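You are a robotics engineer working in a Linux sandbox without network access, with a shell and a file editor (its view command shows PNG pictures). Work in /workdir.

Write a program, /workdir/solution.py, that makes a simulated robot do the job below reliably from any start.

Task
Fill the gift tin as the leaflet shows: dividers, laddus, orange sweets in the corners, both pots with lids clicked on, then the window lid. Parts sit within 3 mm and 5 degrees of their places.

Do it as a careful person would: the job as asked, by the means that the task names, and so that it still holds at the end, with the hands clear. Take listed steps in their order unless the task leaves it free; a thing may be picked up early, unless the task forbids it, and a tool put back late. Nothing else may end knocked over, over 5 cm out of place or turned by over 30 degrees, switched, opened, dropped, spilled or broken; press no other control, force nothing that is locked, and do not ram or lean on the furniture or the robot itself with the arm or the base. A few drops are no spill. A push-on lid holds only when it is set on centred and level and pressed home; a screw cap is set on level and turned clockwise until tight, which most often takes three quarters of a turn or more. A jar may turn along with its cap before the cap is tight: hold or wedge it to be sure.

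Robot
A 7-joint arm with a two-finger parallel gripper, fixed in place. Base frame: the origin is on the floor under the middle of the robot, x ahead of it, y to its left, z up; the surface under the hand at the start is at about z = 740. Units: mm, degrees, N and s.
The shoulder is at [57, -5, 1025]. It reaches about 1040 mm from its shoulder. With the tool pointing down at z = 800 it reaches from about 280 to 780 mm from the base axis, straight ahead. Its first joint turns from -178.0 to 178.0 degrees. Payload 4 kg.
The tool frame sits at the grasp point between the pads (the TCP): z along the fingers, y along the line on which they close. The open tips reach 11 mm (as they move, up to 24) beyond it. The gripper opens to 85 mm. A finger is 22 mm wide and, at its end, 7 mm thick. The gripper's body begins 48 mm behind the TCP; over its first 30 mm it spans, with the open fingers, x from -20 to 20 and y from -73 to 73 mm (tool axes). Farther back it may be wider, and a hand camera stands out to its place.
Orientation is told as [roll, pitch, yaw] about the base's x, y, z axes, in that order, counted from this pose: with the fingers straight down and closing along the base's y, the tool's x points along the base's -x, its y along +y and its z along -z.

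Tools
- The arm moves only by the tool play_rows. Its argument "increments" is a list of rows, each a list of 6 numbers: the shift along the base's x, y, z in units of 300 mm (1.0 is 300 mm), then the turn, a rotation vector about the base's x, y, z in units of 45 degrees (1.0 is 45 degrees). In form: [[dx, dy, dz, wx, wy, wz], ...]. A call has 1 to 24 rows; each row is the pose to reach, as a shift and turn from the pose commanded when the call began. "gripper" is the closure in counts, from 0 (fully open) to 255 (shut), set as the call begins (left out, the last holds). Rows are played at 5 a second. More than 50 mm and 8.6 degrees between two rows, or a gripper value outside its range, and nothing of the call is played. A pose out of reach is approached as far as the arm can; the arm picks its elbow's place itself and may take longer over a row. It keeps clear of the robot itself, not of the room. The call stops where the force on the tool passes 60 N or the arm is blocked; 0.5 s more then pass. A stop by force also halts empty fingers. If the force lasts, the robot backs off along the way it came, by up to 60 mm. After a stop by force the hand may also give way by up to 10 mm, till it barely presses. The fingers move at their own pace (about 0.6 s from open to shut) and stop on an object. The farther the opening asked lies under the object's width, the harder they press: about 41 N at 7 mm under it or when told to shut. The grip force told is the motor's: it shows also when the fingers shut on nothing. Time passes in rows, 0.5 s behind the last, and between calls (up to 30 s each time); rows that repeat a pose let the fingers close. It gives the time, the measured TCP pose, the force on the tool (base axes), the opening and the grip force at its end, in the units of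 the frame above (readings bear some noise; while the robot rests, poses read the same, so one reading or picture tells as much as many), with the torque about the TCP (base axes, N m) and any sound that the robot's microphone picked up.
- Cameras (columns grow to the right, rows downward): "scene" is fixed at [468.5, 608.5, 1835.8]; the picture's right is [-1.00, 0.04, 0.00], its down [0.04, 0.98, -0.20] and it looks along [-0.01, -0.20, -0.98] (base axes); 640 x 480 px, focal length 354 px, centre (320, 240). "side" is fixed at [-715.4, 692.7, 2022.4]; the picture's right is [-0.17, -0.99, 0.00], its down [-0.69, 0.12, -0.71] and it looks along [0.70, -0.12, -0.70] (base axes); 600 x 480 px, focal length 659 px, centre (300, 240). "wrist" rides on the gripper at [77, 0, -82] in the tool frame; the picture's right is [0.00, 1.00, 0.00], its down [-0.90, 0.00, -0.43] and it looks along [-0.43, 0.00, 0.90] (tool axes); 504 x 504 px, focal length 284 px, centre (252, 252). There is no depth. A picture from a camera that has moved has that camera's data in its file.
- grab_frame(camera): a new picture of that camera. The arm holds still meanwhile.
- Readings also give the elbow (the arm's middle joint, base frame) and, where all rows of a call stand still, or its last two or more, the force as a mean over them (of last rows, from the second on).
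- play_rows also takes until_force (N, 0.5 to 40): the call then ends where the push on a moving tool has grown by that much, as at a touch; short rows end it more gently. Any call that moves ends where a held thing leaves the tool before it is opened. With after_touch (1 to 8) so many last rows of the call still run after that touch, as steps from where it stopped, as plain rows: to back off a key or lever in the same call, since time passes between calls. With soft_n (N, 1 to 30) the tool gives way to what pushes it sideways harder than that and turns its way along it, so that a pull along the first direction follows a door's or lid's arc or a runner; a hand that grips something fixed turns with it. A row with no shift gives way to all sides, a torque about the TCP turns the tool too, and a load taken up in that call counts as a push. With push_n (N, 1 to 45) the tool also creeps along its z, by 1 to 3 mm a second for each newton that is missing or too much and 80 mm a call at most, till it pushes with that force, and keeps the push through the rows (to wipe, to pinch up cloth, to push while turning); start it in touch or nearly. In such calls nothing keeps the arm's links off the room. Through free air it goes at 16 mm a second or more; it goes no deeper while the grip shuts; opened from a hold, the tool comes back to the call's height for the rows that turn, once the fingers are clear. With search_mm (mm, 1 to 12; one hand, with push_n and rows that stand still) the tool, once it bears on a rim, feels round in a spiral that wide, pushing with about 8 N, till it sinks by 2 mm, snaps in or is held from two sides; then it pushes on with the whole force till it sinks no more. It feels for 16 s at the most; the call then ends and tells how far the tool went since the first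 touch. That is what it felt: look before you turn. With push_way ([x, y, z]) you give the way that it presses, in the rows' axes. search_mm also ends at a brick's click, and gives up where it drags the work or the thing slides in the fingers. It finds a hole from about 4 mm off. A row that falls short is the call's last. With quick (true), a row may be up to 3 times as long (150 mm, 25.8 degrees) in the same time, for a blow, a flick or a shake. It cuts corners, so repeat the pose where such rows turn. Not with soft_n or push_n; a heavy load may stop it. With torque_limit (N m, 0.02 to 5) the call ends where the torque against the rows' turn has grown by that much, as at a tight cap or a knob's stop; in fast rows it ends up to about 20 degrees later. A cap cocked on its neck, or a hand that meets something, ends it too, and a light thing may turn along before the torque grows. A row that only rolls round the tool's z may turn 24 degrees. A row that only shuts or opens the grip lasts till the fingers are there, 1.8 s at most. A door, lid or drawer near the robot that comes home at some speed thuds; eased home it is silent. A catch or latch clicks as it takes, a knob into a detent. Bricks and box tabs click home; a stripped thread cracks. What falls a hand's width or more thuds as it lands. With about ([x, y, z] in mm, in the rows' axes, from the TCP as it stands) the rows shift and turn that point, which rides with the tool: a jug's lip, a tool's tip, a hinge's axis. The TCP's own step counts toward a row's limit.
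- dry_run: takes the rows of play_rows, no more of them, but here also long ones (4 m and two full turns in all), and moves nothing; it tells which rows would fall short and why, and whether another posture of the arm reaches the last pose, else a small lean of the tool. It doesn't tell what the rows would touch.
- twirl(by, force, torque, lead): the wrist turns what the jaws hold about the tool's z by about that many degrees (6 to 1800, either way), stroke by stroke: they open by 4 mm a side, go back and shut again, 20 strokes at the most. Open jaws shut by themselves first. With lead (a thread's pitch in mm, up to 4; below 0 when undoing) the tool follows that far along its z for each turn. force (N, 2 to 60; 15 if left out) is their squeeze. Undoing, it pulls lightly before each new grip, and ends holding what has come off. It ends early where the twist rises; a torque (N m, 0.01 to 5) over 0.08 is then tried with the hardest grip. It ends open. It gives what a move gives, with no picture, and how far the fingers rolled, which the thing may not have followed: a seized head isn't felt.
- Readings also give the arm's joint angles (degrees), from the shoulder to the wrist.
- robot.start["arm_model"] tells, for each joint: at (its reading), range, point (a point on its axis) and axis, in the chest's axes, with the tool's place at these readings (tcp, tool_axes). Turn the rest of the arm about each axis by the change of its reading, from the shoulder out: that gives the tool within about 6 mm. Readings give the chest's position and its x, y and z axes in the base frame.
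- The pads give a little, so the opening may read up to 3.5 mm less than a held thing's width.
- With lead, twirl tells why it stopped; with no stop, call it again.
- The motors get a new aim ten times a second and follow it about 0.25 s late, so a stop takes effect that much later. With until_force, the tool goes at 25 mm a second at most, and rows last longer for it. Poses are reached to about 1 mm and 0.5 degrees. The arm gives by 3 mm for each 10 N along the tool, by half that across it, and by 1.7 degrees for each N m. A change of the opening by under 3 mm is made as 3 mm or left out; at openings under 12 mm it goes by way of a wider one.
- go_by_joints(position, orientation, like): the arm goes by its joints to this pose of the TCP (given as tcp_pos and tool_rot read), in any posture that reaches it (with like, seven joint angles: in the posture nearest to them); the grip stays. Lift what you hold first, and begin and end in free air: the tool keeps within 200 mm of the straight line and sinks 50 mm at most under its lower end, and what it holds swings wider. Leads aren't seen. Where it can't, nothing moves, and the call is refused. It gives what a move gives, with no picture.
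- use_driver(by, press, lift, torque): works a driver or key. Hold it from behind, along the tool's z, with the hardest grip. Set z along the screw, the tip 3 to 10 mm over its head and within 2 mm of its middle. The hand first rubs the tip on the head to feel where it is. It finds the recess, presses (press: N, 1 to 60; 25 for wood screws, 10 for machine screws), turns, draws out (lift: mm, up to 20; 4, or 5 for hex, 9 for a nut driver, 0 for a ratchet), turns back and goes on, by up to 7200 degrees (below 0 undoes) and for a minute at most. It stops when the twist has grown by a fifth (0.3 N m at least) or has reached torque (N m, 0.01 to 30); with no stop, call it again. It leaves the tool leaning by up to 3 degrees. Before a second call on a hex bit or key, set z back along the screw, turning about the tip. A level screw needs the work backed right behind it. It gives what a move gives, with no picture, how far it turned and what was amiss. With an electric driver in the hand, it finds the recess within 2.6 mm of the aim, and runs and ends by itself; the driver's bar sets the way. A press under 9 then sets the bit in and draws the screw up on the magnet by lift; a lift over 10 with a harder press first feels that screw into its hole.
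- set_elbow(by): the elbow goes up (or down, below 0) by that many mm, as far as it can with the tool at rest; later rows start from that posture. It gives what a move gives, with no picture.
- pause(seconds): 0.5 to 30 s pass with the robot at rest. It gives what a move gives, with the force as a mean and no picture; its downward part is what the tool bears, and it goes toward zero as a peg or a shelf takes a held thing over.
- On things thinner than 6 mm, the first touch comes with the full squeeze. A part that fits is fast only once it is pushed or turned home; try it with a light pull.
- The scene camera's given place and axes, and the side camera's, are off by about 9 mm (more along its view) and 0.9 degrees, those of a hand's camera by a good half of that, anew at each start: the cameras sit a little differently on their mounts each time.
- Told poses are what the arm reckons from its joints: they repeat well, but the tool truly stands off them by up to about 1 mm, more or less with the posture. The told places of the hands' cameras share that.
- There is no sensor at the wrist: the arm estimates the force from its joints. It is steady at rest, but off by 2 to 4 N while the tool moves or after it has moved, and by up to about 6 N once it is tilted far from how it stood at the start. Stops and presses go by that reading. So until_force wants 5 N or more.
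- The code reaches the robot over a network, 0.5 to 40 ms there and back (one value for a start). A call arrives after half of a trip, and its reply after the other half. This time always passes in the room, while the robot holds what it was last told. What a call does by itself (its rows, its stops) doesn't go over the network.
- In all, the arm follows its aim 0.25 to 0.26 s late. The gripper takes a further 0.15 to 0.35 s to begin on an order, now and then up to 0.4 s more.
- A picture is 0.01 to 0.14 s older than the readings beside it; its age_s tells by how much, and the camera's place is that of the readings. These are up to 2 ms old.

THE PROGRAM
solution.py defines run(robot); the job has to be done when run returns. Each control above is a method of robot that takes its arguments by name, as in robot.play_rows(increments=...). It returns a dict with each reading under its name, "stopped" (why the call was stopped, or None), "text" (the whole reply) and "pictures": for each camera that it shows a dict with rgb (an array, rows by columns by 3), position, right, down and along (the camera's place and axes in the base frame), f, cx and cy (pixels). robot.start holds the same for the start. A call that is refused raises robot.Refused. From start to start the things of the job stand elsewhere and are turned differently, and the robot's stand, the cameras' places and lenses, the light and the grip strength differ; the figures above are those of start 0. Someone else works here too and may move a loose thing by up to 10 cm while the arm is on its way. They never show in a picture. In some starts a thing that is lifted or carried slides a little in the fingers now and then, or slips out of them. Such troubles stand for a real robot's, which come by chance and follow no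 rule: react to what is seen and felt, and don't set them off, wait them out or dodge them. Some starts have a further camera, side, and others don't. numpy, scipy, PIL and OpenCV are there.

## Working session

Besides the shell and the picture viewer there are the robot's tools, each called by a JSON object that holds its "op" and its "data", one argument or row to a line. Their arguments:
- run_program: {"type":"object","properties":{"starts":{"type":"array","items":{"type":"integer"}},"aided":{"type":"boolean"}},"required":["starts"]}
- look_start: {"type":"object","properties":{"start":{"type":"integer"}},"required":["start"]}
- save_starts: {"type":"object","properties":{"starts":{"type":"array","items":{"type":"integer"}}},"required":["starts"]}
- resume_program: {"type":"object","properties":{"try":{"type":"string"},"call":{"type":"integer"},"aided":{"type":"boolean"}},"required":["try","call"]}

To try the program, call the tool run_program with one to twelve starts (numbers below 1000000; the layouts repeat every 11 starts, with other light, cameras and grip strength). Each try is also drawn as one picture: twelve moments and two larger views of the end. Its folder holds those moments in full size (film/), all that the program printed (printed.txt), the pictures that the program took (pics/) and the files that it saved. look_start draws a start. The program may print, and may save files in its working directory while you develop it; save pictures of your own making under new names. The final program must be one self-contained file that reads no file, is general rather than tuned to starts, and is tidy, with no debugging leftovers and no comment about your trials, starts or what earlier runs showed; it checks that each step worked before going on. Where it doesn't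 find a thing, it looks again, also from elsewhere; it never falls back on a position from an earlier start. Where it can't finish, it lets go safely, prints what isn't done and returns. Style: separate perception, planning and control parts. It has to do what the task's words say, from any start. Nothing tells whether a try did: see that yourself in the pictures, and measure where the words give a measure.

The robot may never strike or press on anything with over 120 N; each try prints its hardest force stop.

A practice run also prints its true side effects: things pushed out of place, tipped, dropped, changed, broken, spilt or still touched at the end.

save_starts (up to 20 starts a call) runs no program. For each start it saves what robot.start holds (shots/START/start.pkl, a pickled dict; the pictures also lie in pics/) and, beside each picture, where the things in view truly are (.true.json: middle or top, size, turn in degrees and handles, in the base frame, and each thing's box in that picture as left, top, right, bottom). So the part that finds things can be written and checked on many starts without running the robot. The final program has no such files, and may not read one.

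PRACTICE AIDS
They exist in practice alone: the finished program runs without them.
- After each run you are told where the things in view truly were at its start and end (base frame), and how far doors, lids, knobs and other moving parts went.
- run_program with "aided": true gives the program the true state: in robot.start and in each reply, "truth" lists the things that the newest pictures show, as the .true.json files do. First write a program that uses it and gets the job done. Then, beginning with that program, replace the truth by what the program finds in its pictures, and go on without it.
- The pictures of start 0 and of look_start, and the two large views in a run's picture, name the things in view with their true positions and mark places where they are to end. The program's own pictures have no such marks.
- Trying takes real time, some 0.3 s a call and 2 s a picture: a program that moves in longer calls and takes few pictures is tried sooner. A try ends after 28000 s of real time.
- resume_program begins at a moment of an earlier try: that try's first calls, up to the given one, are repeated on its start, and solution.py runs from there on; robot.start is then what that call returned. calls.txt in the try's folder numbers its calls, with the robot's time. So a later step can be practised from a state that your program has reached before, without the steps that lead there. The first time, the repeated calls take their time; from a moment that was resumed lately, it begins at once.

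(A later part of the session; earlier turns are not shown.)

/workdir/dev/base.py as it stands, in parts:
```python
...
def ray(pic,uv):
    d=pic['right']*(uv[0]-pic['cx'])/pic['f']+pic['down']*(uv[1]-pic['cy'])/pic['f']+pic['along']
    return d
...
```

View /tmp/m1.png

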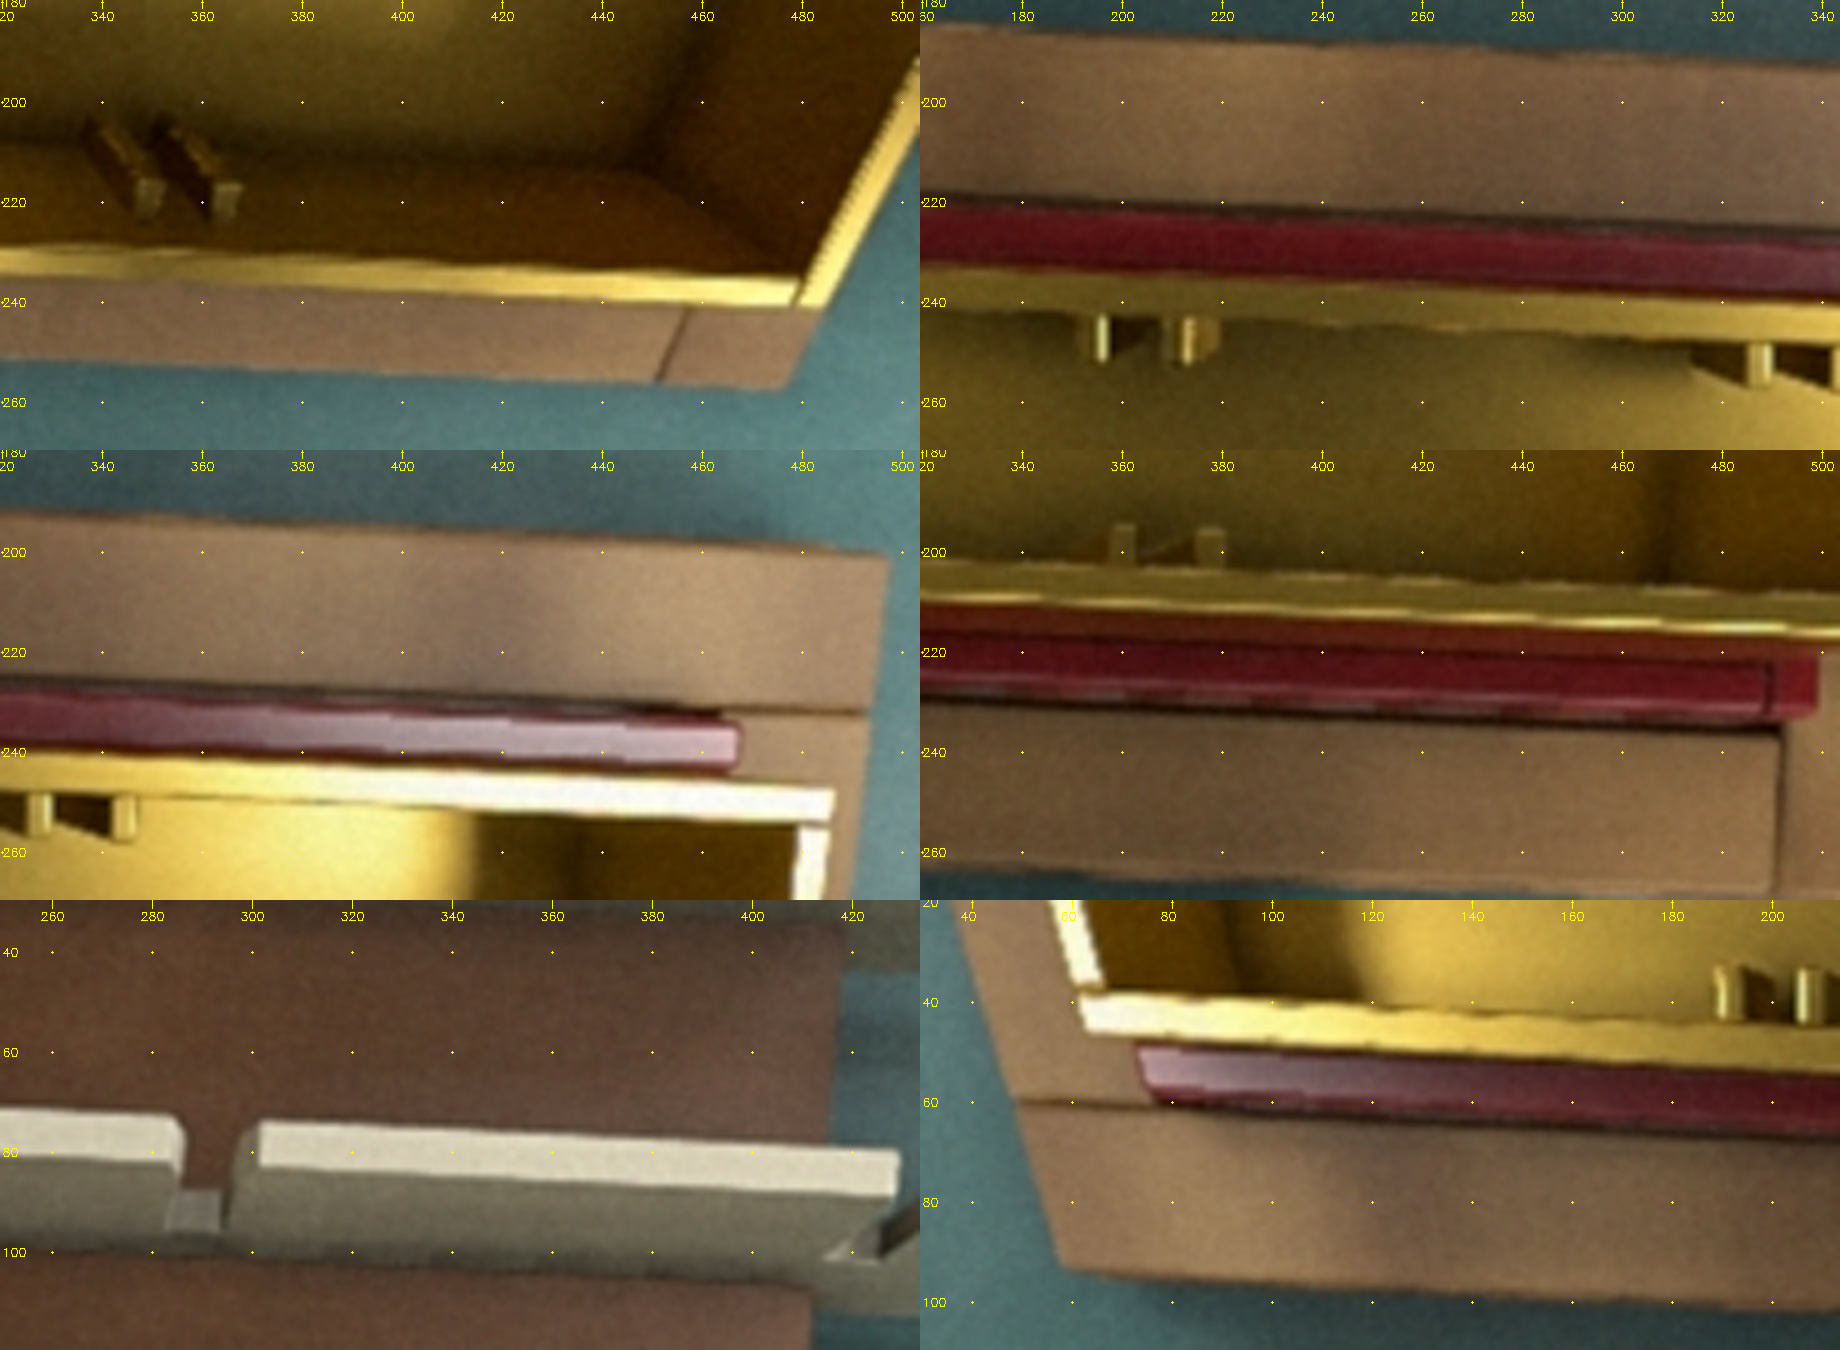

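```bash
cd /workdir; mkdir -p src; cat > src/10_geometry.py <<'E'
# ----------------------------------------------------------------------------------------------
# Geometry
# ----------------------------------------------------------------------------------------------

UP = np.array([0.0, 0.0, 1.0])
TOOL_DOWN = np.diag([-1.0, 1.0, -1.0])


def turn(axis, degrees):
    return Rotation.from_euler(axis, degrees, degrees=True).as_matrix()


def frame(position=(0, 0, 0), rotation=None):
    """A 4 x 4 pose."""
    pose = np.eye(4)
    pose[:3, 3] = position
    if rotation is not None:
        pose[:3, :3] = rotation
    return pose


def level(x, y, z, yaw=0.0):
    """The pose of a thing that stands upright."""
    return frame((x, y, z), turn("z", yaw))


def nudge(vector):
    """A pose from a shift (mm) and a rotation vector (degrees)."""
    return frame(vector[:3], Rotation.from_rotvec(vector[3:6], degrees=True).as_matrix())


def inverse(pose):
    return frame(-pose[:3, :3].T @ pose[:3, 3], pose[:3, :3].T)


def apply(pose, points):
    return np.asarray(points, float) @ pose[:3, :3].T + pose[:3, 3]


def shifted(pose, by):
    return frame(pose[:3, 3] + by, pose[:3, :3])


def raised(pose, height):
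    return shifted(pose, UP * height)


def offset(start, goal):
    """Shift and rotation vector, in base axes, that lead from one pose to another."""
    spin = Rotation.from_matrix(goal[:3, :3] @ start[:3, :3].T).as_rotvec(degrees=True)
    return np.r_[goal[:3, 3] - start[:3, 3], spin]


def wrap(angle, period=360.0):
    return (angle + period / 2) % period - period / 2


def yaw_of(pose):
    """Heading of a thing or of the tool, read from its y axis."""
    return np.degrees(np.arctan2(-pose[0, 1], pose[1, 1]))


def tilt_of(pose):
    return np.degrees(np.arccos(np.clip(pose[2, 2], -1, 1)))


def apart(a, b):
    """Horizontal distance of two poses."""
    return np.linalg.norm(a[:2, 3] - b[:2, 3])


def unit(vectors):
    vectors = np.asarray(vectors, float)
    return vectors / np.maximum(np.linalg.norm(vectors, axis=-1, keepdims=True), 1e-9)


def box_corners(xs, ys, zs):
    return np.array(list(itertools.product(xs, ys, zs)), float)


E
cat > dev/cal.py <<'E'
import itertools, pickle, glob, sys
import numpy as np, cv2
from scipy.spatial.transform import Rotation
from scipy.optimize import least_squares
from scipy import ndimage
np.set_printoptions(precision=2,suppress=True,linewidth=200)
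exec(open('/workdir/src/10_geometry.py').read())
MOUNT=frame((76.9,0,-81.5),np.array([[0,-.9026,-.4305],[1,0,0],[0,-.4305,.9026]]))
MOUNT[:3,:3]=Rotation.from_matrix(MOUNT[:3,:3]).as_matrix()
F=283.8
def proj(M,P,k=(0,0,0,0)):
    c=apply(M,P); u=c[:,:2]/c[:,2:]
    return u*(1+k[0]/100+k[1]/100*(u**2).sum(1,keepdims=True))*F+251.5+np.array(k[2:4])
def seg(a,b,out,w,n):
    t=np.linspace(0,1,n)[:,None]; a=np.array(a,float); b=np.array(b,float)
    return np.c_[a+(b-a)*t,np.tile(unit(b-a),(n,1)),np.tile(out,(n,1)),np.tile(w,(n,1))]
DARK=(-.3,-.6,-.6)
def grip(g):
    y0,xa,zb,zc,yd,ze,xb,zbb,yb,zv,yv=g
    E=[]
    for s in (1,-1):
        E+=[seg((xa,s*y0,-23),(xa,s*y0,5),(-1,0,0),DARK,14),seg((-6,s*y0,zb),(7,s*y0,zb),(0,0,1),DARK,8),
            seg((11,s*(y0+2.5),zc),(11,s*(y0+5.5),zc),(0,0,1),DARK,5),seg((11,s*yd,4),(11,s*yd,8.5),(0,s,0),DARK,3),
            seg((-11,s*(y0+1.2),ze),(-11,s*(y0+3),ze),(0,0,-1),DARK,3),
            seg((xb,s*9.5,zbb),(xb,s*14.5,zbb),(0,0,1),DARK,6),seg((xb,s*1.5,zv+1.5*yv),(xb,s*7,zv+7*yv),(0,0,1),DARK,6),
            seg((xb,s*yb,zbb-1),(xb,s*yb,zbb-2.5),(0,s,0),DARK,3)]
    return np.vstack(E),np.concatenate([[i%8]*len(e) for i,e in enumerate(E)])
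def tin(d):
    a,b,t,h,A,B,hw=d; E=[];G=[]
    for k,(ax,s) in enumerate(itertools.product((0,1),(1,-1))):
        o=np.zeros(3);o[ax]=s; l=np.zeros(3); l[1-ax]=1
        for g,(r,L,z,out,w) in enumerate([((a,b)[ax],(b,a)[ax],h,-o,(.6,.6,.3)),((a,b)[ax]+t,(b,a)[ax],h,o,(.2,.7,-.9)),((A,B)[ax],(B,A)[ax],hw,o,(.9,-.3,-.5))]):
            E.append(seg(o*r-l*(L-6)+UP*z,o*r+l*(L-6)+UP*z,out,w,24)); G+=[g]*24
    return np.vstack(E),np.array(G)
def trace(img,M,E,reach,k=(0,0,0,0)):
    u=proj(M,E[:,:3],k); t=unit(proj(M,E[:,:3]+E[:,3:6]*.1,k)-u); n=np.c_[t[:,1],-t[:,0]]
    n*=np.sign(((proj(M,E[:,:3]+E[:,6:9]*.1,k)-u)*n).sum(1))[:,None]
    o=np.arange(-reach-1.5,reach+1.51,.5); pr=0
    for a in (-1.5,-.5,.5,1.5):
        q=(u+t*a)[:,None]+n[:,None]*o[None,:,None]
        pr=pr+cv2.remap(img,q[...,0].astype('f4'),q[...,1].astype('f4'),cv2.INTER_LINEAR)/4
    f=(pr*E[:,None,9:12]).sum(2); g=f[:,:-4]+f[:,1:-3]-f[:,3:-1]-f[:,4:]; g/=2; oo=o[2:-2]
    i=np.argmax(g[:,1:-1]*np.exp(-.5*(oo[1:-1]/reach)**2),1)+1; r=np.arange(len(u))
    for _ in range(2): i=np.clip(i+np.argmax(np.c_[g[r,i-1],g[r,i],g[r,i+1]],1)-1,1,len(oo)-2)
    a,b,c=g[r,i-1],g[r,i],g[r,i+1]; d=oo[i]+.5*np.clip(.5*(a-c)/np.minimum(a-2*b+c,-1e-6),-1,1)
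    ok=(b>10)&(b>=a)&(b>=c)&(u.min(1)>reach+3)&(u.max(1)<500-reach)&(apply(M,E[:,:3])[:,2]>20)
    return u+n*d[:,None],n,ok,b
def coarse(img,E):
    g=cv2.GaussianBlur(img[...,1],(0,0),2); g=np.clip((g-40)/35,0,1); best=(-1,)
    for v in itertools.product(np.arange(-16,17,1.),np.arange(-16,17,1.),np.arange(-15,16,3.)):
        M=inverse(MOUNT@frame(v)); a=proj(M,E[:,:3]+E[:,6:9]*2); b=proj(M,E[:,:3]-E[:,6:9]*2)
        ok=(b.max(1)<503)&(a.max(1)<503)&(a.min(1)>0)&(b.min(1)>0); a=a[ok].astype(int); b=b[ok].astype(int)
        s=(g[a[:,1],a[:,0]]-g[b[:,1],b[:,0]]).sum()
        if s>best[0]: best=(s,v)
    return np.r_[best[1],0,0,0]
def load(f):
    d=pickle.load(open(f,'rb')); d['img']=np.float32(d['rgb'])
    C=np.c_[d['right'],d['down'],d['along']]
    d['T']=frame(d['p'],Rotation.from_matrix(C@MOUNT[:3,:3].T).as_matrix()); return d
def draw(img,pts,cols,s=2):
    im=cv2.resize(np.uint8(np.clip(img,0,255)),None,fx=s,fy=s,interpolation=cv2.INTER_CUBIC)
    for P,c in zip(pts,cols):
        for p in P:
            if np.abs(p).max()<2000: cv2.circle(im,tuple(np.round(((p+.5)*s-.5)*16).astype(int)),20,c,-1,cv2.LINE_AA,4)
    return im[:,:,::-1]
G0=np.array([42.6,-11,11,10.5,49.6,-26.5,30,-52,16,-55,.35])
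if __name__=='__main__':
    out=[];X={}
    for s in [0,1,2,3,6,7,8]:
        d=load(f'runs/005_start{s}/t4.pkl'); E,g=grip(G0); E=E[g<5]
        x=coarse(d['img'],E)
        for reach in (6,3,2):
            m,n,ok,b=trace(d['img'],inverse(MOUNT@nudge(x)),E,reach)
            r=least_squares(lambda x:np.r_[((proj(inverse(MOUNT@nudge(x)),E[:,:3])-m)*n).sum(1)[ok],x[3:]/.5],x,loss='soft_l1',f_scale=.5); x=r.x
        print(s,x,ok.sum(),r.fun.std()); X[s]=x
        out.append(draw(d['img'],[proj(inverse(MOUNT@nudge(x)),grip(G0)[0][:,:3])],[(255,0,0)])[560:,60:960])
    pickle.dump(X,open('/tmp/X.pk','wb'))
    cv2.imwrite('/tmp/m1.png',np.vstack([np.hstack(out[:2]),np.hstack(out[2:4])]))
E
time python3 dev/cal.py
```

```text
0 [ 3.93  4.89  7.11  1.73  0.43 -0.44] 65 0.6426889875241645
1 [ -1.3    3.88 -13.79   2.11  -0.02   0.58] 60 0.9139557409872837
2 [ 0.5   9.29 -5.38  2.   -0.05  0.03] 64 0.6034189969986878
3 [ 1.76 -0.81  3.86  0.34  0.06 -0.15] 56 0.3583406720606776
6 [-2.02  2.07 -4.94  0.18 -0.06  0.18] 56 0.27256158816533654
7 [-4.86 -1.01 -4.13  0.35 -0.31 -0.21] 56 0.5097830497493352
8 [-1.13 -1.69  2.92  1.53 -0.49  0.26] 60 0.5112537871597292
real	0m8.455s
user	0m7.966s
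sys	0m0.249s
```

View /tmp/m1.png

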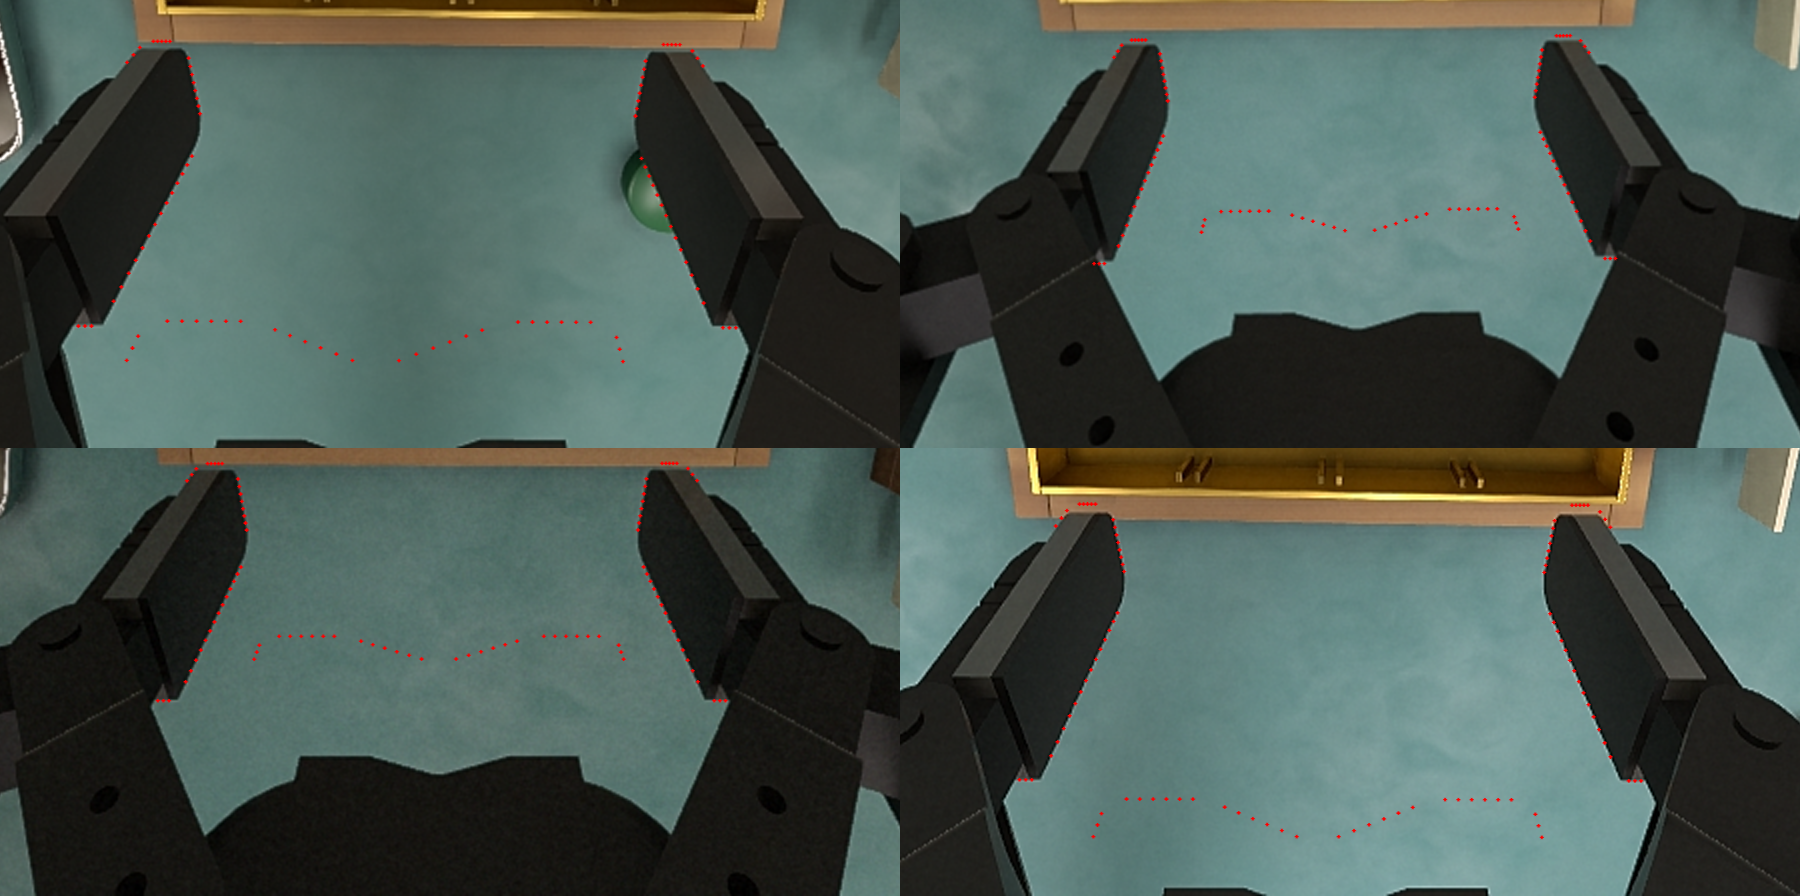

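```bash
cd /workdir; cat > /tmp/a.py <<'E'
import sys; sys.path.insert(0,'dev')
from cal import *
X=pickle.load(open('/tmp/X.pk','rb'))
G0[3]=8.9; G0[4]=49.2; G0[5]=-26.2
S=[0,1,2,3,6,7,8]; V={s:[load(f'runs/005_start{s}/t{k}.pkl') for k in range(10) if glob.glob(f'runs/005_start{s}/t{k}.pkl')] for s in S}
for s in S:
    d=V[s][4]; E,g=grip(G0); E=E[g<5]; x=X[s]; x[3:]=0
    for reach in (8,6,3,2):
        m,n,ok,b=trace(d['img'],inverse(MOUNT@nudge(x)),E,reach)
        r=least_squares(lambda x:np.r_[((proj(inverse(MOUNT@nudge(x)),E[:,:3])-m)*n).sum(1)[ok],x[3:]/.2],x,loss='soft_l1',f_scale=.5); x=r.x
    X[s]=x; print(s,x,r.fun.std())
cl={0:[(138.5,500),(313,500)],1:[(198,436.5),(319.5,436)],2:[(180.5,434.5),(319,434.5)],3:[(162.5,500),(323,500)]}
r=least_squares(lambda p:np.concatenate([(proj(inverse(MOUNT@nudge(X[s])),np.array([[p[0],-p[1],p[2]],p]))-cl[s]).ravel() for s in cl]),[30,16,-52]); print(r.x,r.fun)
G0[6:11]=r.x[0],r.x[2],r.x[1],r.x[2]-2.7,.33
D=np.array([102,76.5,2.5,24,122,96,8.]); TP={}
for s in S:
    meta=pickle.load(open(f'runs/005_start{s}/meta.pk','rb'))
    d=V[s][4]; im=d['img']; H,Sa,Va=cv2.split(cv2.cvtColor(im/255,cv2.COLOR_RGB2HSV))
    m=np.uint8((H>12)&(H<60)&(Sa>.25)); m=cv2.morphologyEx(m,cv2.MORPH_OPEN,np.ones((9,9)))
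    c=max(cv2.findContours(m,cv2.RETR_EXTERNAL,cv2.CHAIN_APPROX_NONE)[0],key=cv2.contourArea)[:,0]
    C=d['T']@MOUNT@nudge(X[s]); ray=np.c_[(c-251.5)/F,np.ones(len(c))]@C[:3,:3].T
    P=C[:3,3]+ray*((748-C[2,3])/ray[:,2])[:,None]; (x,y),(w,h),a=cv2.minAreaRect(np.float32(P[:,:2]))
    if w<h: w,h,a=h,w,a+90
    print(s,x,y,w,h,a,meta['tin']); TP[s]=np.array([x,y,740,wrap(a-meta['ty'],180)+meta['ty']])
pickle.dump((X,G0,D,TP),open('/tmp/X2.pk','wb'))
out=[]
for s,k in [(1,4),(1,1),(6,4),(6,7)]:
    d=V[s][k]; Mi=inverse(MOUNT@nudge(X[s]))
    out.append(draw(d['img'],[proj(Mi,grip(G0)[0][:,:3]),proj(Mi@inverse(d['T'])@level(*TP[s]),tin(D)[0][:,:3])],[(255,0,0),(0,0,255)],1.6))
cv2.imwrite('/tmp/m1.png',np.vstack([np.hstack(out[:2]),np.hstack(out[2:4])]))
E
python3 /tmp/a.py
```

```text
0 [ 5.04  2.32  8.37  0.1  -0.   -0.11] 0.4065023347649653
1 [ -2.01   0.07 -12.46   0.06   0.19   0.3 ] 0.3893678790868184
2 [ 0.43  6.   -4.26  0.22 -0.02  0.03] 0.5453505059857346
3 [ 1.91 -1.42  4.23  0.1   0.   -0.11] 0.4962104205559881
6 [-2.2   1.68 -4.63  0.07  0.    0.13] 0.5144460973255031
7 [-5.16 -1.49 -3.87  0.25 -0.18 -0.22] 0.5662550724404811
8 [-2.79 -4.09  4.2   0.09  0.09 -0.27] 0.6196386455863615
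[  8.2   15.77 -47.57] [-1.6  -1.06 -3.14 -0.7  -0.34  0.67  1.42  0.26 -0.33  0.8   0.39  0.77 -1.25 -0.25 -1.57  0.05]
0 520.6902465820312 449.9517517089844 255.34751892089844 203.09564208984375 134.68488693237305 [511.69 458.78 765.  ]
1 635.873779296875 -149.93667602539062 254.91671752929688 202.44711303710938 90.37446141242981 [ 628.29 -155.94  765.  ]
2 635.813720703125 -200.91824340820312 254.8679656982422 202.03573608398438 90.28414335846901 [ 628.16 -191.82  765.  ]
3 636.886474609375 -100.80070495605469 255.85659790039062 203.1230926513672 89.48929595947266 [ 645.49 -104.46  765.  ]
6 633.3596801757812 -100.83413696289062 255.6994171142578 196.6497344970703 90.07772947102785 [619.18 -95.08 765.  ]
7 685.7161254882812 -201.06527709960938 254.2198944091797 201.79368591308594 90.12735277414322 [ 679.34 -201.7   765.  ]
8 679.2514038085938 -100.70030212402344 255.47381591796875 210.7594451904297 90.15398767590523 [691.95 -87.57 765.  ]
```

View /tmp/m1.png

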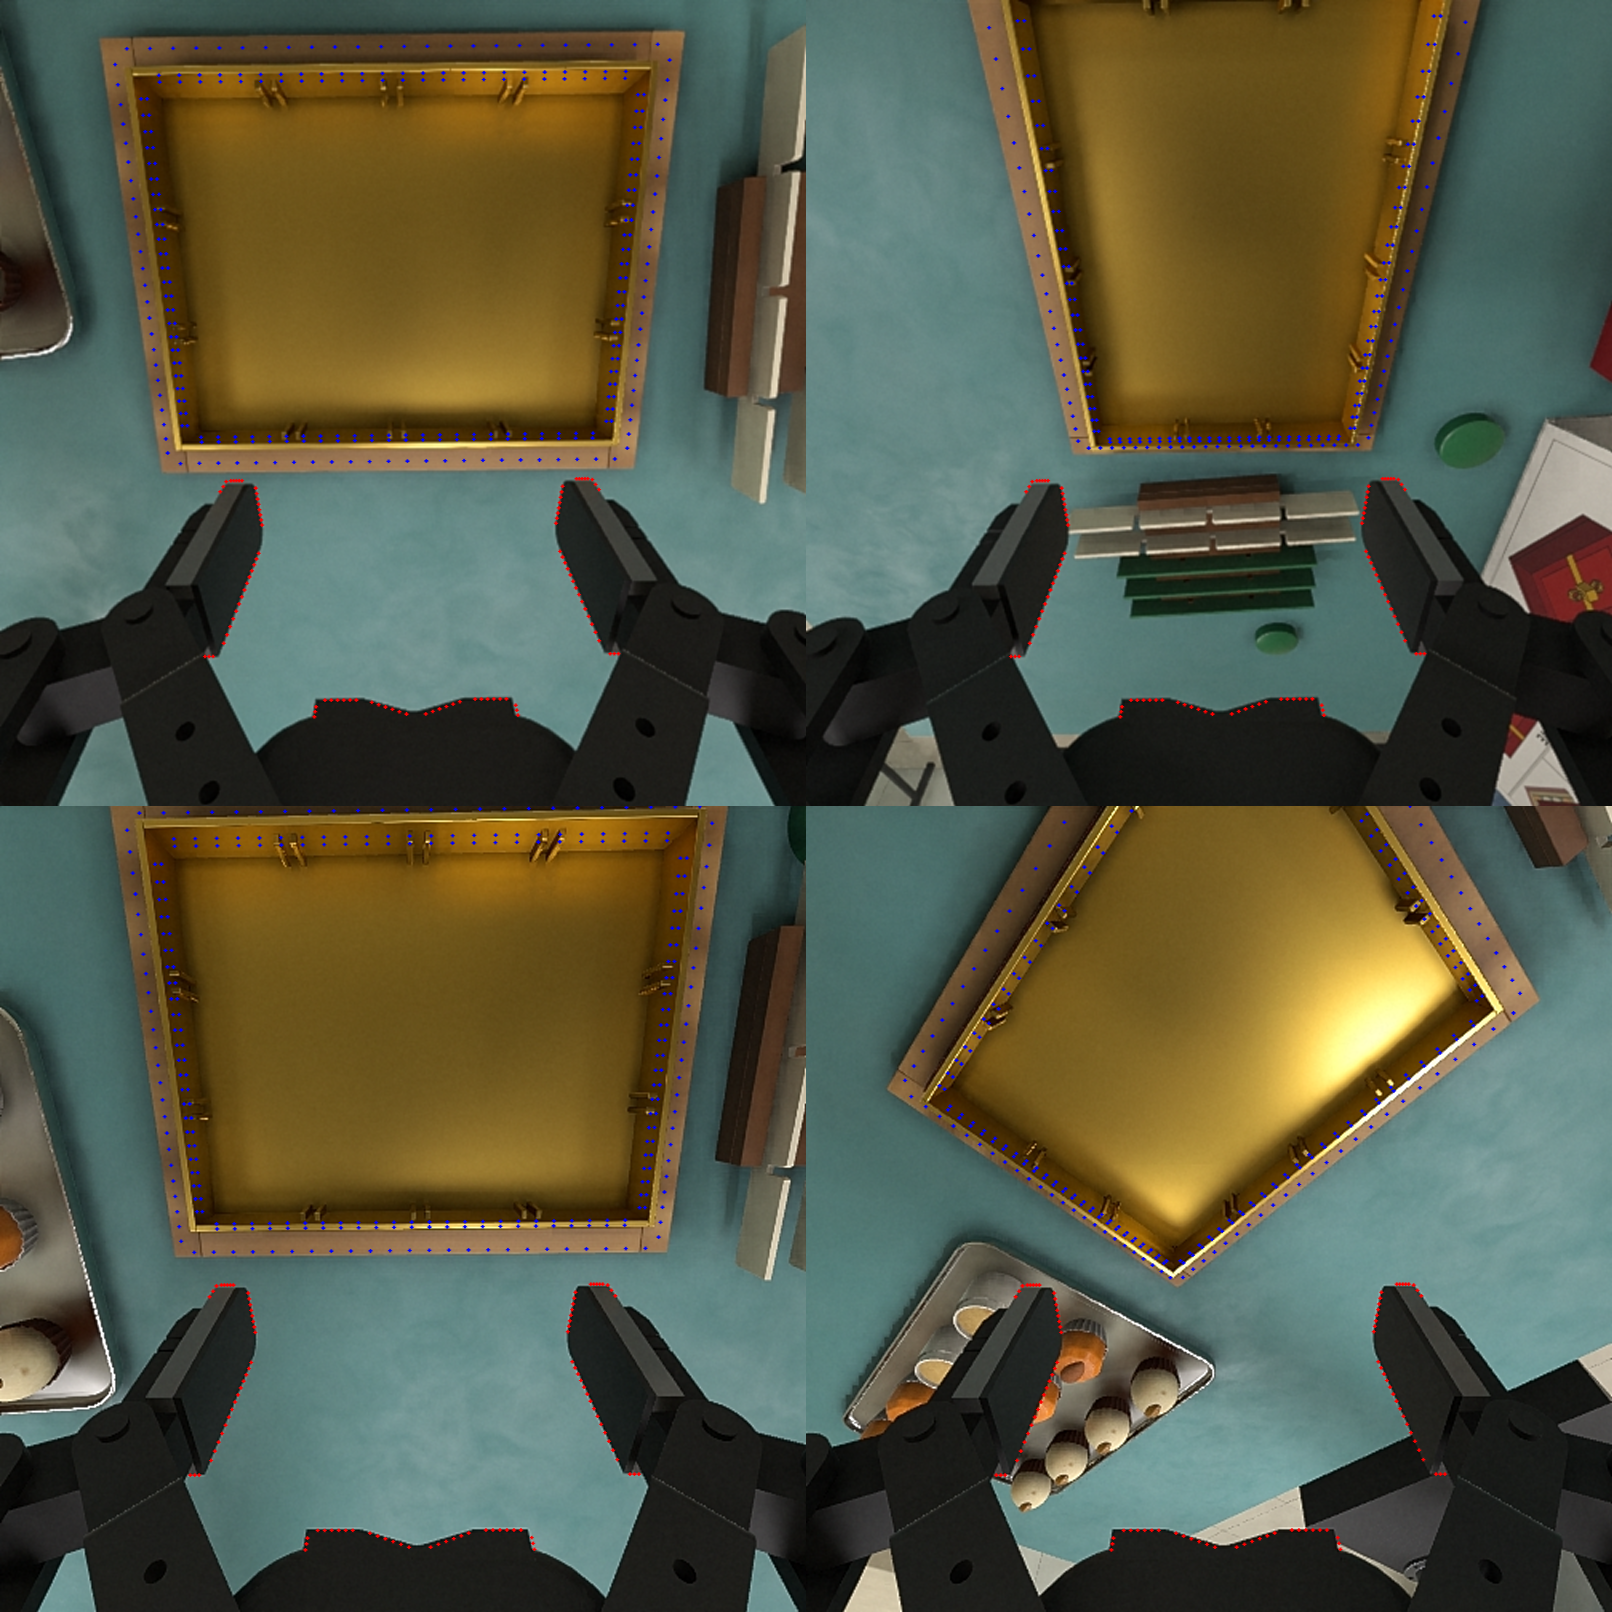

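```bash
cd /workdir; cat > dev/joint.py <<'E'
import sys; sys.path.insert(0,'dev')
from cal import *
X,G,D,TP=pickle.load(open('/tmp/X2.pk','rb'))
D=np.array([102,76.5,2.5,31,127.5,101.3,8.])
S=[0,1,2,3,6,7,8]; V={s:[load(f'runs/005_start{s}/t{k}.pkl') for k in range(10) if glob.glob(f'runs/005_start{s}/t{k}.pkl')] for s in S}
x=np.r_[G,D,0,0,0,0,np.concatenate([np.r_[X[s],TP[s],0,0,0] for s in S])]
def un(x): return x[:11],x[11:18],x[18:22],x[22:].reshape(-1,13)
def hidden(u,Mi):
    m=np.zeros((504,504),np.uint8)
    for s in (1,-1):
        for P in (box_corners((-12,12),(s*41,s*52),(-27,12)),box_corners((-19,19),(s*36,s*73),(-60,-10))):
            cv2.fillConvexPoly(m,cv2.convexHull(np.int32(proj(Mi,P))),1)
    ui=np.clip(u,0,503).astype(int); return m[ui[:,1],ui[:,0]]>0
for it,reach in enumerate((8,5,3,2,2)):
    G,D,K,Z=un(x); obs=[]
    Eg,gg=grip(G); Et,gt=tin(D)
    for i,s in enumerate(S):
        Mi=inverse(MOUNT@nudge(Z[i,:6]))
        for k,d in enumerate(V[s]):
            M=Mi@inverse(d['T'])@level(*Z[i,6:10]); eye=inverse(M)[:3,3]
            m,n,ok,b=trace(d['img'],M,Et,reach,K)
            face=((eye-Et[:,:3])*Et[:,6:9]).sum(1)
            ok&=~hidden(m,Mi)&np.where(gt==0,face>15,face<-5)
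            if it==0: ok&=gt==2
            a=trace(d['img'],Mi,Eg,min(reach,4),K)
            obs.append((i,inverse(d['T']),m[ok],n[ok],ok,a[0][a[2]],a[1][a[2]],a[2]))
    def res(x,split=False):
        G,D,K,Z=un(x); Eg=grip(G)[0][:,:3]; Et=tin(D)[0][:,:3]; r=[];q=[]
        Mi=[inverse(MOUNT@nudge(z[:6])) for z in Z]
        Tt=[level(*z[6:10]) for z in Z]; Tw=[t@level(z[10],z[11],0,z[12]) for t,z in zip(Tt,Z)]
        W=[np.where((gt==2)[:,None],apply(b,Et),apply(a,Et)) for a,b in zip(Tt,Tw)]; ug=[proj(m,Eg,K) for m in Mi]
        for i,Ti,m,n,ok,m2,n2,ok2 in obs:
            r.append(((proj(Mi[i]@Ti,W[i][ok],K)-m)*n).sum(1)); q.append(((ug[i][ok2]-m2)*n2).sum(1))
        if split: return r,q
        return np.concatenate(r+q+[Z[:,10:].ravel()/1,(D-x0[11:18])/5,(G-x0[:11])/5,K*KW,[(Z[:,8].mean()-740)*30]])
    x0=x.copy(); KW=np.array([100,100,100,100]) if it<2 or len(sys.argv)>1 else np.ones(4)
    x=least_squares(res,x,loss='soft_l1',f_scale=.4,max_nfev=12).x
    G,D,K,Z=un(x); r,q=res(x,True); print(reach,G,D,K,np.median(np.abs(np.concatenate(r))),np.median(np.abs(np.concatenate(q))))
print(Z)
rr=np.concatenate(r); g=np.concatenate([gt[o[4]] for o in obs]); print([(np.median(rr[g==k]).round(2),np.median(np.abs(rr[g==k])).round(2),(g==k).sum()) for k in range(3)])
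rr=np.concatenate(q); g=np.concatenate([gg[o[7]] for o in obs]); print([(float(np.median(rr[g==k]).round(2)),float(np.median(np.abs(rr[g==k])).round(2))) for k in range(8)])
pickle.dump((S,G,D,K,Z),open('dev/joint.pk','wb'))
E
time python3 dev/joint.py
```

```text
8 [ 42.68 -10.89  11.08   8.32  49.15 -26.17   8.39 -47.57  15.81 -49.93   0.31] [102.    76.5    2.5   31.   127.2  101.3    7.92] [-0.16  0.02  0.    0.  ] 0.6177657672832837 0.1643134233758668
5 [ 42.9  -11.55  11.29   7.26  48.98 -26.6    9.44 -48.46  15.54 -50.59   0.27] [102.18  76.63   2.92  32.86 124.81  99.28  12.24] [-0.03  0.07 -0.    0.  ] 0.204163676668295 0.09073146204986943
3 [ 42.97 -11.67  11.3    7.14  48.97 -26.79   9.76 -48.81  15.46 -50.93   0.27] [102.2   76.7    2.93  32.78 124.93  99.38  12.06] [-0.15 -0.07 -0.03  0.74] 0.18813719983558663 0.08279836256956347
2 [ 42.95 -11.61  11.18   7.08  49.02 -26.85   9.97 -48.97  15.41 -51.08   0.27] [102.24  76.73   2.93  32.78 124.98  99.42  12.06] [-0.18 -0.08 -0.06  0.71] 0.18517983242935887 0.07932745471463401
2 [ 42.95 -11.62  11.17   7.07  49.02 -26.86   9.98 -48.98  15.41 -51.09   0.27] [102.24  76.74   2.93  32.78 124.99  99.42  12.06] [-0.18 -0.07 -0.06  0.7 ] 0.1844653431755502 0.0792390911746842
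[[   4.06    2.32    8.23   -0.26    0.37   -0.4   519.6   448.8   739.95  -45.1     0.03    0.06    0.01]
 [  -0.97    0.01  -12.69   -0.24   -0.18    0.59  634.55 -149.85  739.82  -89.95    0.02    0.12   -0.  ]
 [   0.76    6.34   -4.55    0.06   -0.16    0.08  634.72 -200.45  739.97  -89.91    0.06    0.07   -0.  ]
 [   1.41   -1.1     4.06   -0.09    0.19   -0.25  636.15 -101.39  740.34  -90.33    0.09    0.24   -0.  ]
 [  -1.32    1.28   -4.69   -0.52   -0.32    0.35  634.12 -100.48  740.    -89.99    0.04    0.09   -0.01]
 [  -4.39   -1.27   -4.15    0.01   -0.53   -0.12  684.64 -200.17  739.92  -90.07    0.02    0.11    0.  ]
 [  -2.54   -2.91    3.55    0.49    0.01   -0.14  684.39 -100.36  740.01  -89.89    0.08    0.04    0.02]]
[(np.float64(-0.01), np.float64(0.2), np.int64(5631)), (np.float64(0.0), np.float64(0.24), np.int64(4916)), (np.float64(-0.0), np.float64(0.14), np.int64(5084))]
[(0.01, 0.06), (-0.01, 0.07), (0.02, 0.13), (-0.01, 0.11), (-0.05, 0.15), (0.04, 0.09), (0.01, 0.06), (0.02, 0.12)]
real	0m25.802s
user	0m30.256s
sys	0m0.678s
```

```bash
cd /workdir; python3 dev/joint.py fix | tail -11 | cut -c1-250
cat > src/00_header.py <<'E'
"""Fills the gift tin as its leaflet shows, with a 7-joint arm, a parallel gripper and cameras.

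Lengths are in mm, angles in degrees and forces in N; poses are 4 x 4 matrices in the base frame.
"""

import itertools
from dataclasses import dataclass, field
from functools import cached_property, partial

import cv2
import numpy as np
from scipy.optimize import least_squares
from scipy.spatial.transform import Rotation

E
cat > src/21_view.py <<'E'
# ----------------------------------------------------------------------------------------------
# Perception: pictures and edge fitting
# ----------------------------------------------------------------------------------------------

TABLE_COLOUR = np.array([80.0, 118.0, 114.0])

# Hue, saturation and value ranges, once the picture is balanced on the table top.
COLOURS = {
    "table": ((158, 200), (0.17, 1), (0.08, 9)),
    "green": ((100, 158), (0.36, 1), (0.06, 9)),
    "red": ((-25, 12), (0.5, 1), (0.1, 9)),
    "gold": ((33, 58), (0.56, 1), (0.15, 9)),
    "orange": ((13, 33), (0.6, 1), (0.3, 9)),
    "brown": ((5, 36), (0.2, 0.68), (0.1, 0.5)),
    "cream": ((34, 62), (0.13, 0.45), (0.45, 9)),
    "powder": ((33, 48), (0.4, 0.62), (0.4, 9)),
}


def colour_gains(rgb):
    """Channel gains that give the table top its usual colour; None if it isn't in the picture."""
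    hue, sat, val = cv2.split(cv2.cvtColor(np.float32(rgb) / 255, cv2.COLOR_RGB2HSV))
    table = (hue > 140) & (hue < 200) & (sat > 0.17) & (val > 0.22)
    return TABLE_COLOUR / np.median(rgb[table], axis=0) if table.mean() > 0.02 else None


class View:
    """A colour-balanced picture and its camera. A wrist view also knows the tool and its gap."""

    def __init__(self, picture, camera, gains, tool=None, gap=None):
        self.rgb = np.float32(picture["rgb"] * gains)
        self.focal = picture["f"]
        self.centre = np.array([picture["cx"], picture["cy"]]) - 0.5
        self.size = np.array(self.rgb.shape[1::-1])
        self.camera, self.tool, self.gap = camera, tool, gap

    def pixels(self, in_camera):
        return in_camera[..., :2] / np.maximum(in_camera[..., 2:], 5.0) * self.focal + self.centre

    def project(self, points):
        return self.pixels(apply(inverse(self.camera), points))

    def on_plane(self, pixels, height):
        """Where the rays through these pixels meet a level plane."""
        flat = (np.asarray(pixels, float) - self.centre) / self.focal
        rays = np.c_[flat, np.ones(len(flat))] @ self.camera[:3, :3].T
        run = (height - self.camera[2, 3]) / np.minimum(rays[:, 2], -0.02)
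        return self.camera[:3, 3] + rays * run[:, None]

    @staticmethod
    def sample(image, pixels):
        """Interpolated values at a two-dimensional array of pixels."""
        return cv2.remap(image, np.float32(pixels), None, cv2.INTER_LINEAR)

    @cached_property
    def hsv(self):
        smooth = cv2.GaussianBlur(self.rgb, (0, 0), 0.7)
        hue, sat, val = cv2.split(cv2.cvtColor(smooth / 255, cv2.COLOR_RGB2HSV))
        return np.where(hue > 300, hue - 360, hue), sat, val

    def mask(self, colour):
        """1 where the picture has that colour."""
        within = [(c >= low) & (c <= high) for c, (low, high) in zip(self.hsv, COLOURS[colour])]
        return np.float32(np.all(within, axis=0))

    def cover(self, solids):
        """1 where any of these convex solids, given by their corners, lies in the picture."""
        covered = np.zeros(self.rgb.shape[:2], np.uint8)
        for corners in solids:
            pixels = np.clip(self.project(corners), -5000, 5000)
            cv2.fillConvexPoly(covered, cv2.convexHull(np.int32(np.round(pixels))), 1)
        return covered

    @cached_property
    def clear(self):
        """1 where the gripper is not in the way."""
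        solids = [] if self.tool is None else gripper_solids(self.gap)
        covered = self.cover([apply(self.tool, corners) for corners in solids])
        return np.float32(1 - cv2.dilate(covered, np.ones((5, 5), np.uint8)))

    def lay(self, pose, edges):
        """Pixels and outward normals of the edges of a thing with this pose in the camera."""
        at = self.pixels(apply(pose, edges[:, :3]))
        along = unit(self.pixels(apply(pose, edges[:, :3] + 0.1 * edges[:, 3:6])) - at)
        outward = self.pixels(apply(pose, edges[:, :3] + 0.1 * edges[:, 6:9])) - at
        normals = np.c_[along[:, 1], -along[:, 0]]
        return at, normals * np.where((normals * outward).sum(1) < 0, -1, 1)[:, None]

    def shows(self, pixels, clear, margin=3):
        inside = np.all((pixels > margin) & (pixels < self.size - 1 - margin), axis=-1)
        column, row = np.moveaxis(np.clip(np.round(pixels), 0, self.size - 1).astype(int), -1, 0)
        return inside if clear is None else inside & (clear[row, column] > 0.5)

    def trace(self, at, normals, contrast, reach):
        """Finds each edge along its normal; gives the pixels and the heights of the steps."""
        steps = np.arange(-reach - 1.5, reach + 1.6, 0.5)
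        across = at[:, None] + normals[:, None] * steps[None, :, None]
        along = np.c_[-normals[:, 1], normals[:, 0]][:, None]
        colour = np.mean([self.sample(self.rgb, across + along * s) for s in (-1, 0, 1)], axis=0)
        drop = (colour[:, :-4] + colour[:, 1:-3] - colour[:, 3:-1] - colour[:, 4:]) / 2
        slope = np.einsum("nkc,nc->nk", drop, contrast)
        steps = steps[3:-3]
        before, here, after = slope[:, :-2], slope[:, 1:-1], slope[:, 2:]
        peaks = np.where((here >= before) & (here >= after), here, 0)
        best = np.argmax(peaks * np.exp(-0.5 * (steps / reach) ** 2), axis=1)
        a, b, c, height = (v[np.arange(len(at)), best] for v in (before, here, after, peaks))
        fine = 0.25 * (a - c) / np.minimum(a - 2 * b + c, -1e-6)
        return at + normals * (steps[best] + np.clip(fine, -0.5, 0.5))[:, None], height


@dataclass
class Sighting:
    """A model seen in one view: parameters give its pose in the camera, the eye its edges."""

    view: View
    outline: object
    in_camera: object
    clear: object = None

    def edges(self, x):
        """The pose, the edges that the picture can show, their pixels and their normals."""
        pose = self.in_camera(x)
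        edges = self.outline(inverse(pose)[:3, 3])
        at, normals = self.view.lay(pose, edges)
        seen = self.view.shows(at, self.clear) & (apply(pose, edges[:, :3])[:, 2] > 20)
        return pose, edges[seen], at[seen], normals[seen]


@dataclass
class Fit:
    """Fitted parameters, and how many of the model's visible edge points bear them out."""

    x: np.ndarray
    hits: int
    visible: int

    @property
    def share(self):
        return self.hits / max(self.visible, 1)


def fit_edges(sightings, x, spread, reaches=(6, 3, 2), least_step=7.0):
    """Moves the models onto the pictures' edges; spread is how far each parameter may stray."""
    x = origin = np.array(x, float)
    hits = visible = 0
    for reach in reaches:
        matches, visible = [], 0
        for sighting in sightings:
            _, edges, at, normals = sighting.edges(x)
            if len(edges):
                found, step = sighting.view.trace(at, normals, edges[:, 9:], reach)
                good = step > least_step
                matches.append((sighting, edges[good, :3], found[good], normals[good]))
                visible += len(edges)

        def misses(x):
            gaps = [((s.view.pixels(apply(s.in_camera(x), points)) - found) * normals).sum(1)
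                    for s, points, found, normals in matches]
            return np.concatenate(gaps + [np.zeros(0)])

        def cost(x):
            scale = 0.2 * reach
            gaps = misses(x)
            tamed = np.sign(gaps) * scale * np.sqrt(np.log1p((gaps / scale) ** 2))
            return np.r_[tamed, 0.5 * (x - origin) / spread]

        x = least_squares(cost, x, max_nfev=20, ftol=1e-5).x
        hits = int((np.abs(misses(x)) < 1.0).sum())
    return Fit(x, hits, visible)


def search_edges(sighting, x, spans, width=2.0, full_step=30.0):
    """The point of a parameter grid around x at which the model's edges meet most contrast."""
    pose, edges, _, normals = sighting.edges(x)
    if not len(edges):
        return np.array(x, float)
    view = sighting.view
    grid = np.array(x, float) + np.array(list(itertools.product(*spans)), float)
    poses = np.array([sighting.in_camera(point) for point in grid])
    at = view.pixels(np.einsum("gij,nj->gni", poses[:, :3, :3], edges[:, :3]) + poses[:, None, :3, 3])
    smooth = cv2.GaussianBlur(view.rgb, (0, 0), width / 2)
    drop = view.sample(smooth, at - normals * width) - view.sample(smooth, at + normals * width)
    step = np.clip(np.einsum("gnc,nc->gn", drop, edges[:, 9:]), -full_step / 2, full_step)
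    return grid[np.argmax((step * view.shows(at, sighting.clear, width + 1)).sum(1))]


def span(reach, step):
    return np.arange(-reach, reach + step / 2, step)


E
cat > dev/lib.py <<'E'
import pickle,glob,sys,os
for _f in sorted(glob.glob('/workdir/src/*.py')):
    exec(compile(open(_f).read(),_f,'exec'))
np.set_printoptions(precision=2,suppress=True,linewidth=200)
def draw(view,pts,cols=((255,0,0),(0,0,255),(255,0,255),(0,255,255),(255,255,0),(0,255,0)),s=2,crop=None,gamma=0.8,rad=16):
    im=cv2.resize(np.uint8(255*np.clip(view.rgb/255,0,1)**gamma),None,fx=s,fy=s,interpolation=cv2.INTER_CUBIC)
    for i,P in enumerate(pts):
        for p in P:
            if np.abs(p).max()<2000: cv2.circle(im,tuple(np.round(((p+.5)*s-.5)*16).astype(int)),rad,cols[i%len(cols)],-1,cv2.LINE_AA,4)
    if crop is not None:
        (x,y),w,h=crop; x=int(np.clip(x-w/2,0,view.size[0]-w)*s); y=int(np.clip(y-h/2,0,view.size[1]-h)*s); im=im[y:y+int(h*s),x:x+int(w*s)]
    return im
def sheet(ims,cols,out='/tmp/m1.png'):
    h=max(i.shape[0] for i in ims); w=max(i.shape[1] for i in ims)
    W=np.zeros((h*(-(-len(ims)//cols)),w*cols,3),np.uint8)
    for k,i in enumerate(ims): W[h*(k//cols):h*(k//cols)+i.shape[0],w*(k%cols):w*(k%cols)+i.shape[1]]=i
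    cv2.imwrite(out,W[:,:,::-1])
E
```

```text
2 [ 43.04 -11.63  10.84   6.79  49.15 -27.24  10.1  -49.47  15.44 -51.59   0.27] [102.49  76.93   2.94  32.85 125.2   99.6   12.2 ] [-0.01  0.02 -0.    0.  ] 0.18512350234444624 0.08027037770925266
2 [ 43.04 -11.62  10.83   6.79  49.15 -27.24  10.1  -49.47  15.45 -51.59   0.27] [102.49  76.93   2.94  32.85 125.2   99.6   12.2 ] [-0.01  0.02 -0.    0.  ] 0.18573255690699014 0.08033837665431265
[[   4.08    2.27    7.45   -0.18    0.38   -0.4   519.62  448.79  739.94  -45.1     0.02    0.04    0.  ]
 [  -0.97   -0.08  -13.55   -0.18   -0.17    0.59  634.56 -149.85  739.83  -89.95    0.02    0.11   -0.  ]
 [   0.76    6.29   -5.35    0.13   -0.15    0.07  634.74 -200.47  739.96  -89.9     0.06    0.05   -0.01]
 [   1.42   -1.17    3.25   -0.02    0.2    -0.25  636.13 -101.38  740.33  -90.33    0.1     0.25   -0.01]
 [  -1.32    1.21   -5.5    -0.45   -0.31    0.35  634.16 -100.48  740.    -89.98    0.04    0.06   -0.01]
 [  -4.4    -1.35   -4.98    0.08   -0.53   -0.12  684.66 -200.16  739.93  -90.07    0.02    0.1     0.  ]
 [  -2.56   -2.99    2.74    0.55    0.02   -0.15  684.38 -100.37  740.01  -89.88    0.08    0.04    0.02]]
[(np.float64(-0.01), np.float64(0.2), np.int64(5629)), (np.float64(0.01), np.float64(0.24), np.int64(4914)), (np.float64(0.0), np.float64(0.14), np.int64(5085))]
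[(0.01, 0.06), (-0.01, 0.07), (0.02, 0.13), (-0.01, 0.16), (-0.05, 0.15), (0.04, 0.09), (0.01, 0.06), (0.02, 0.12)]
```

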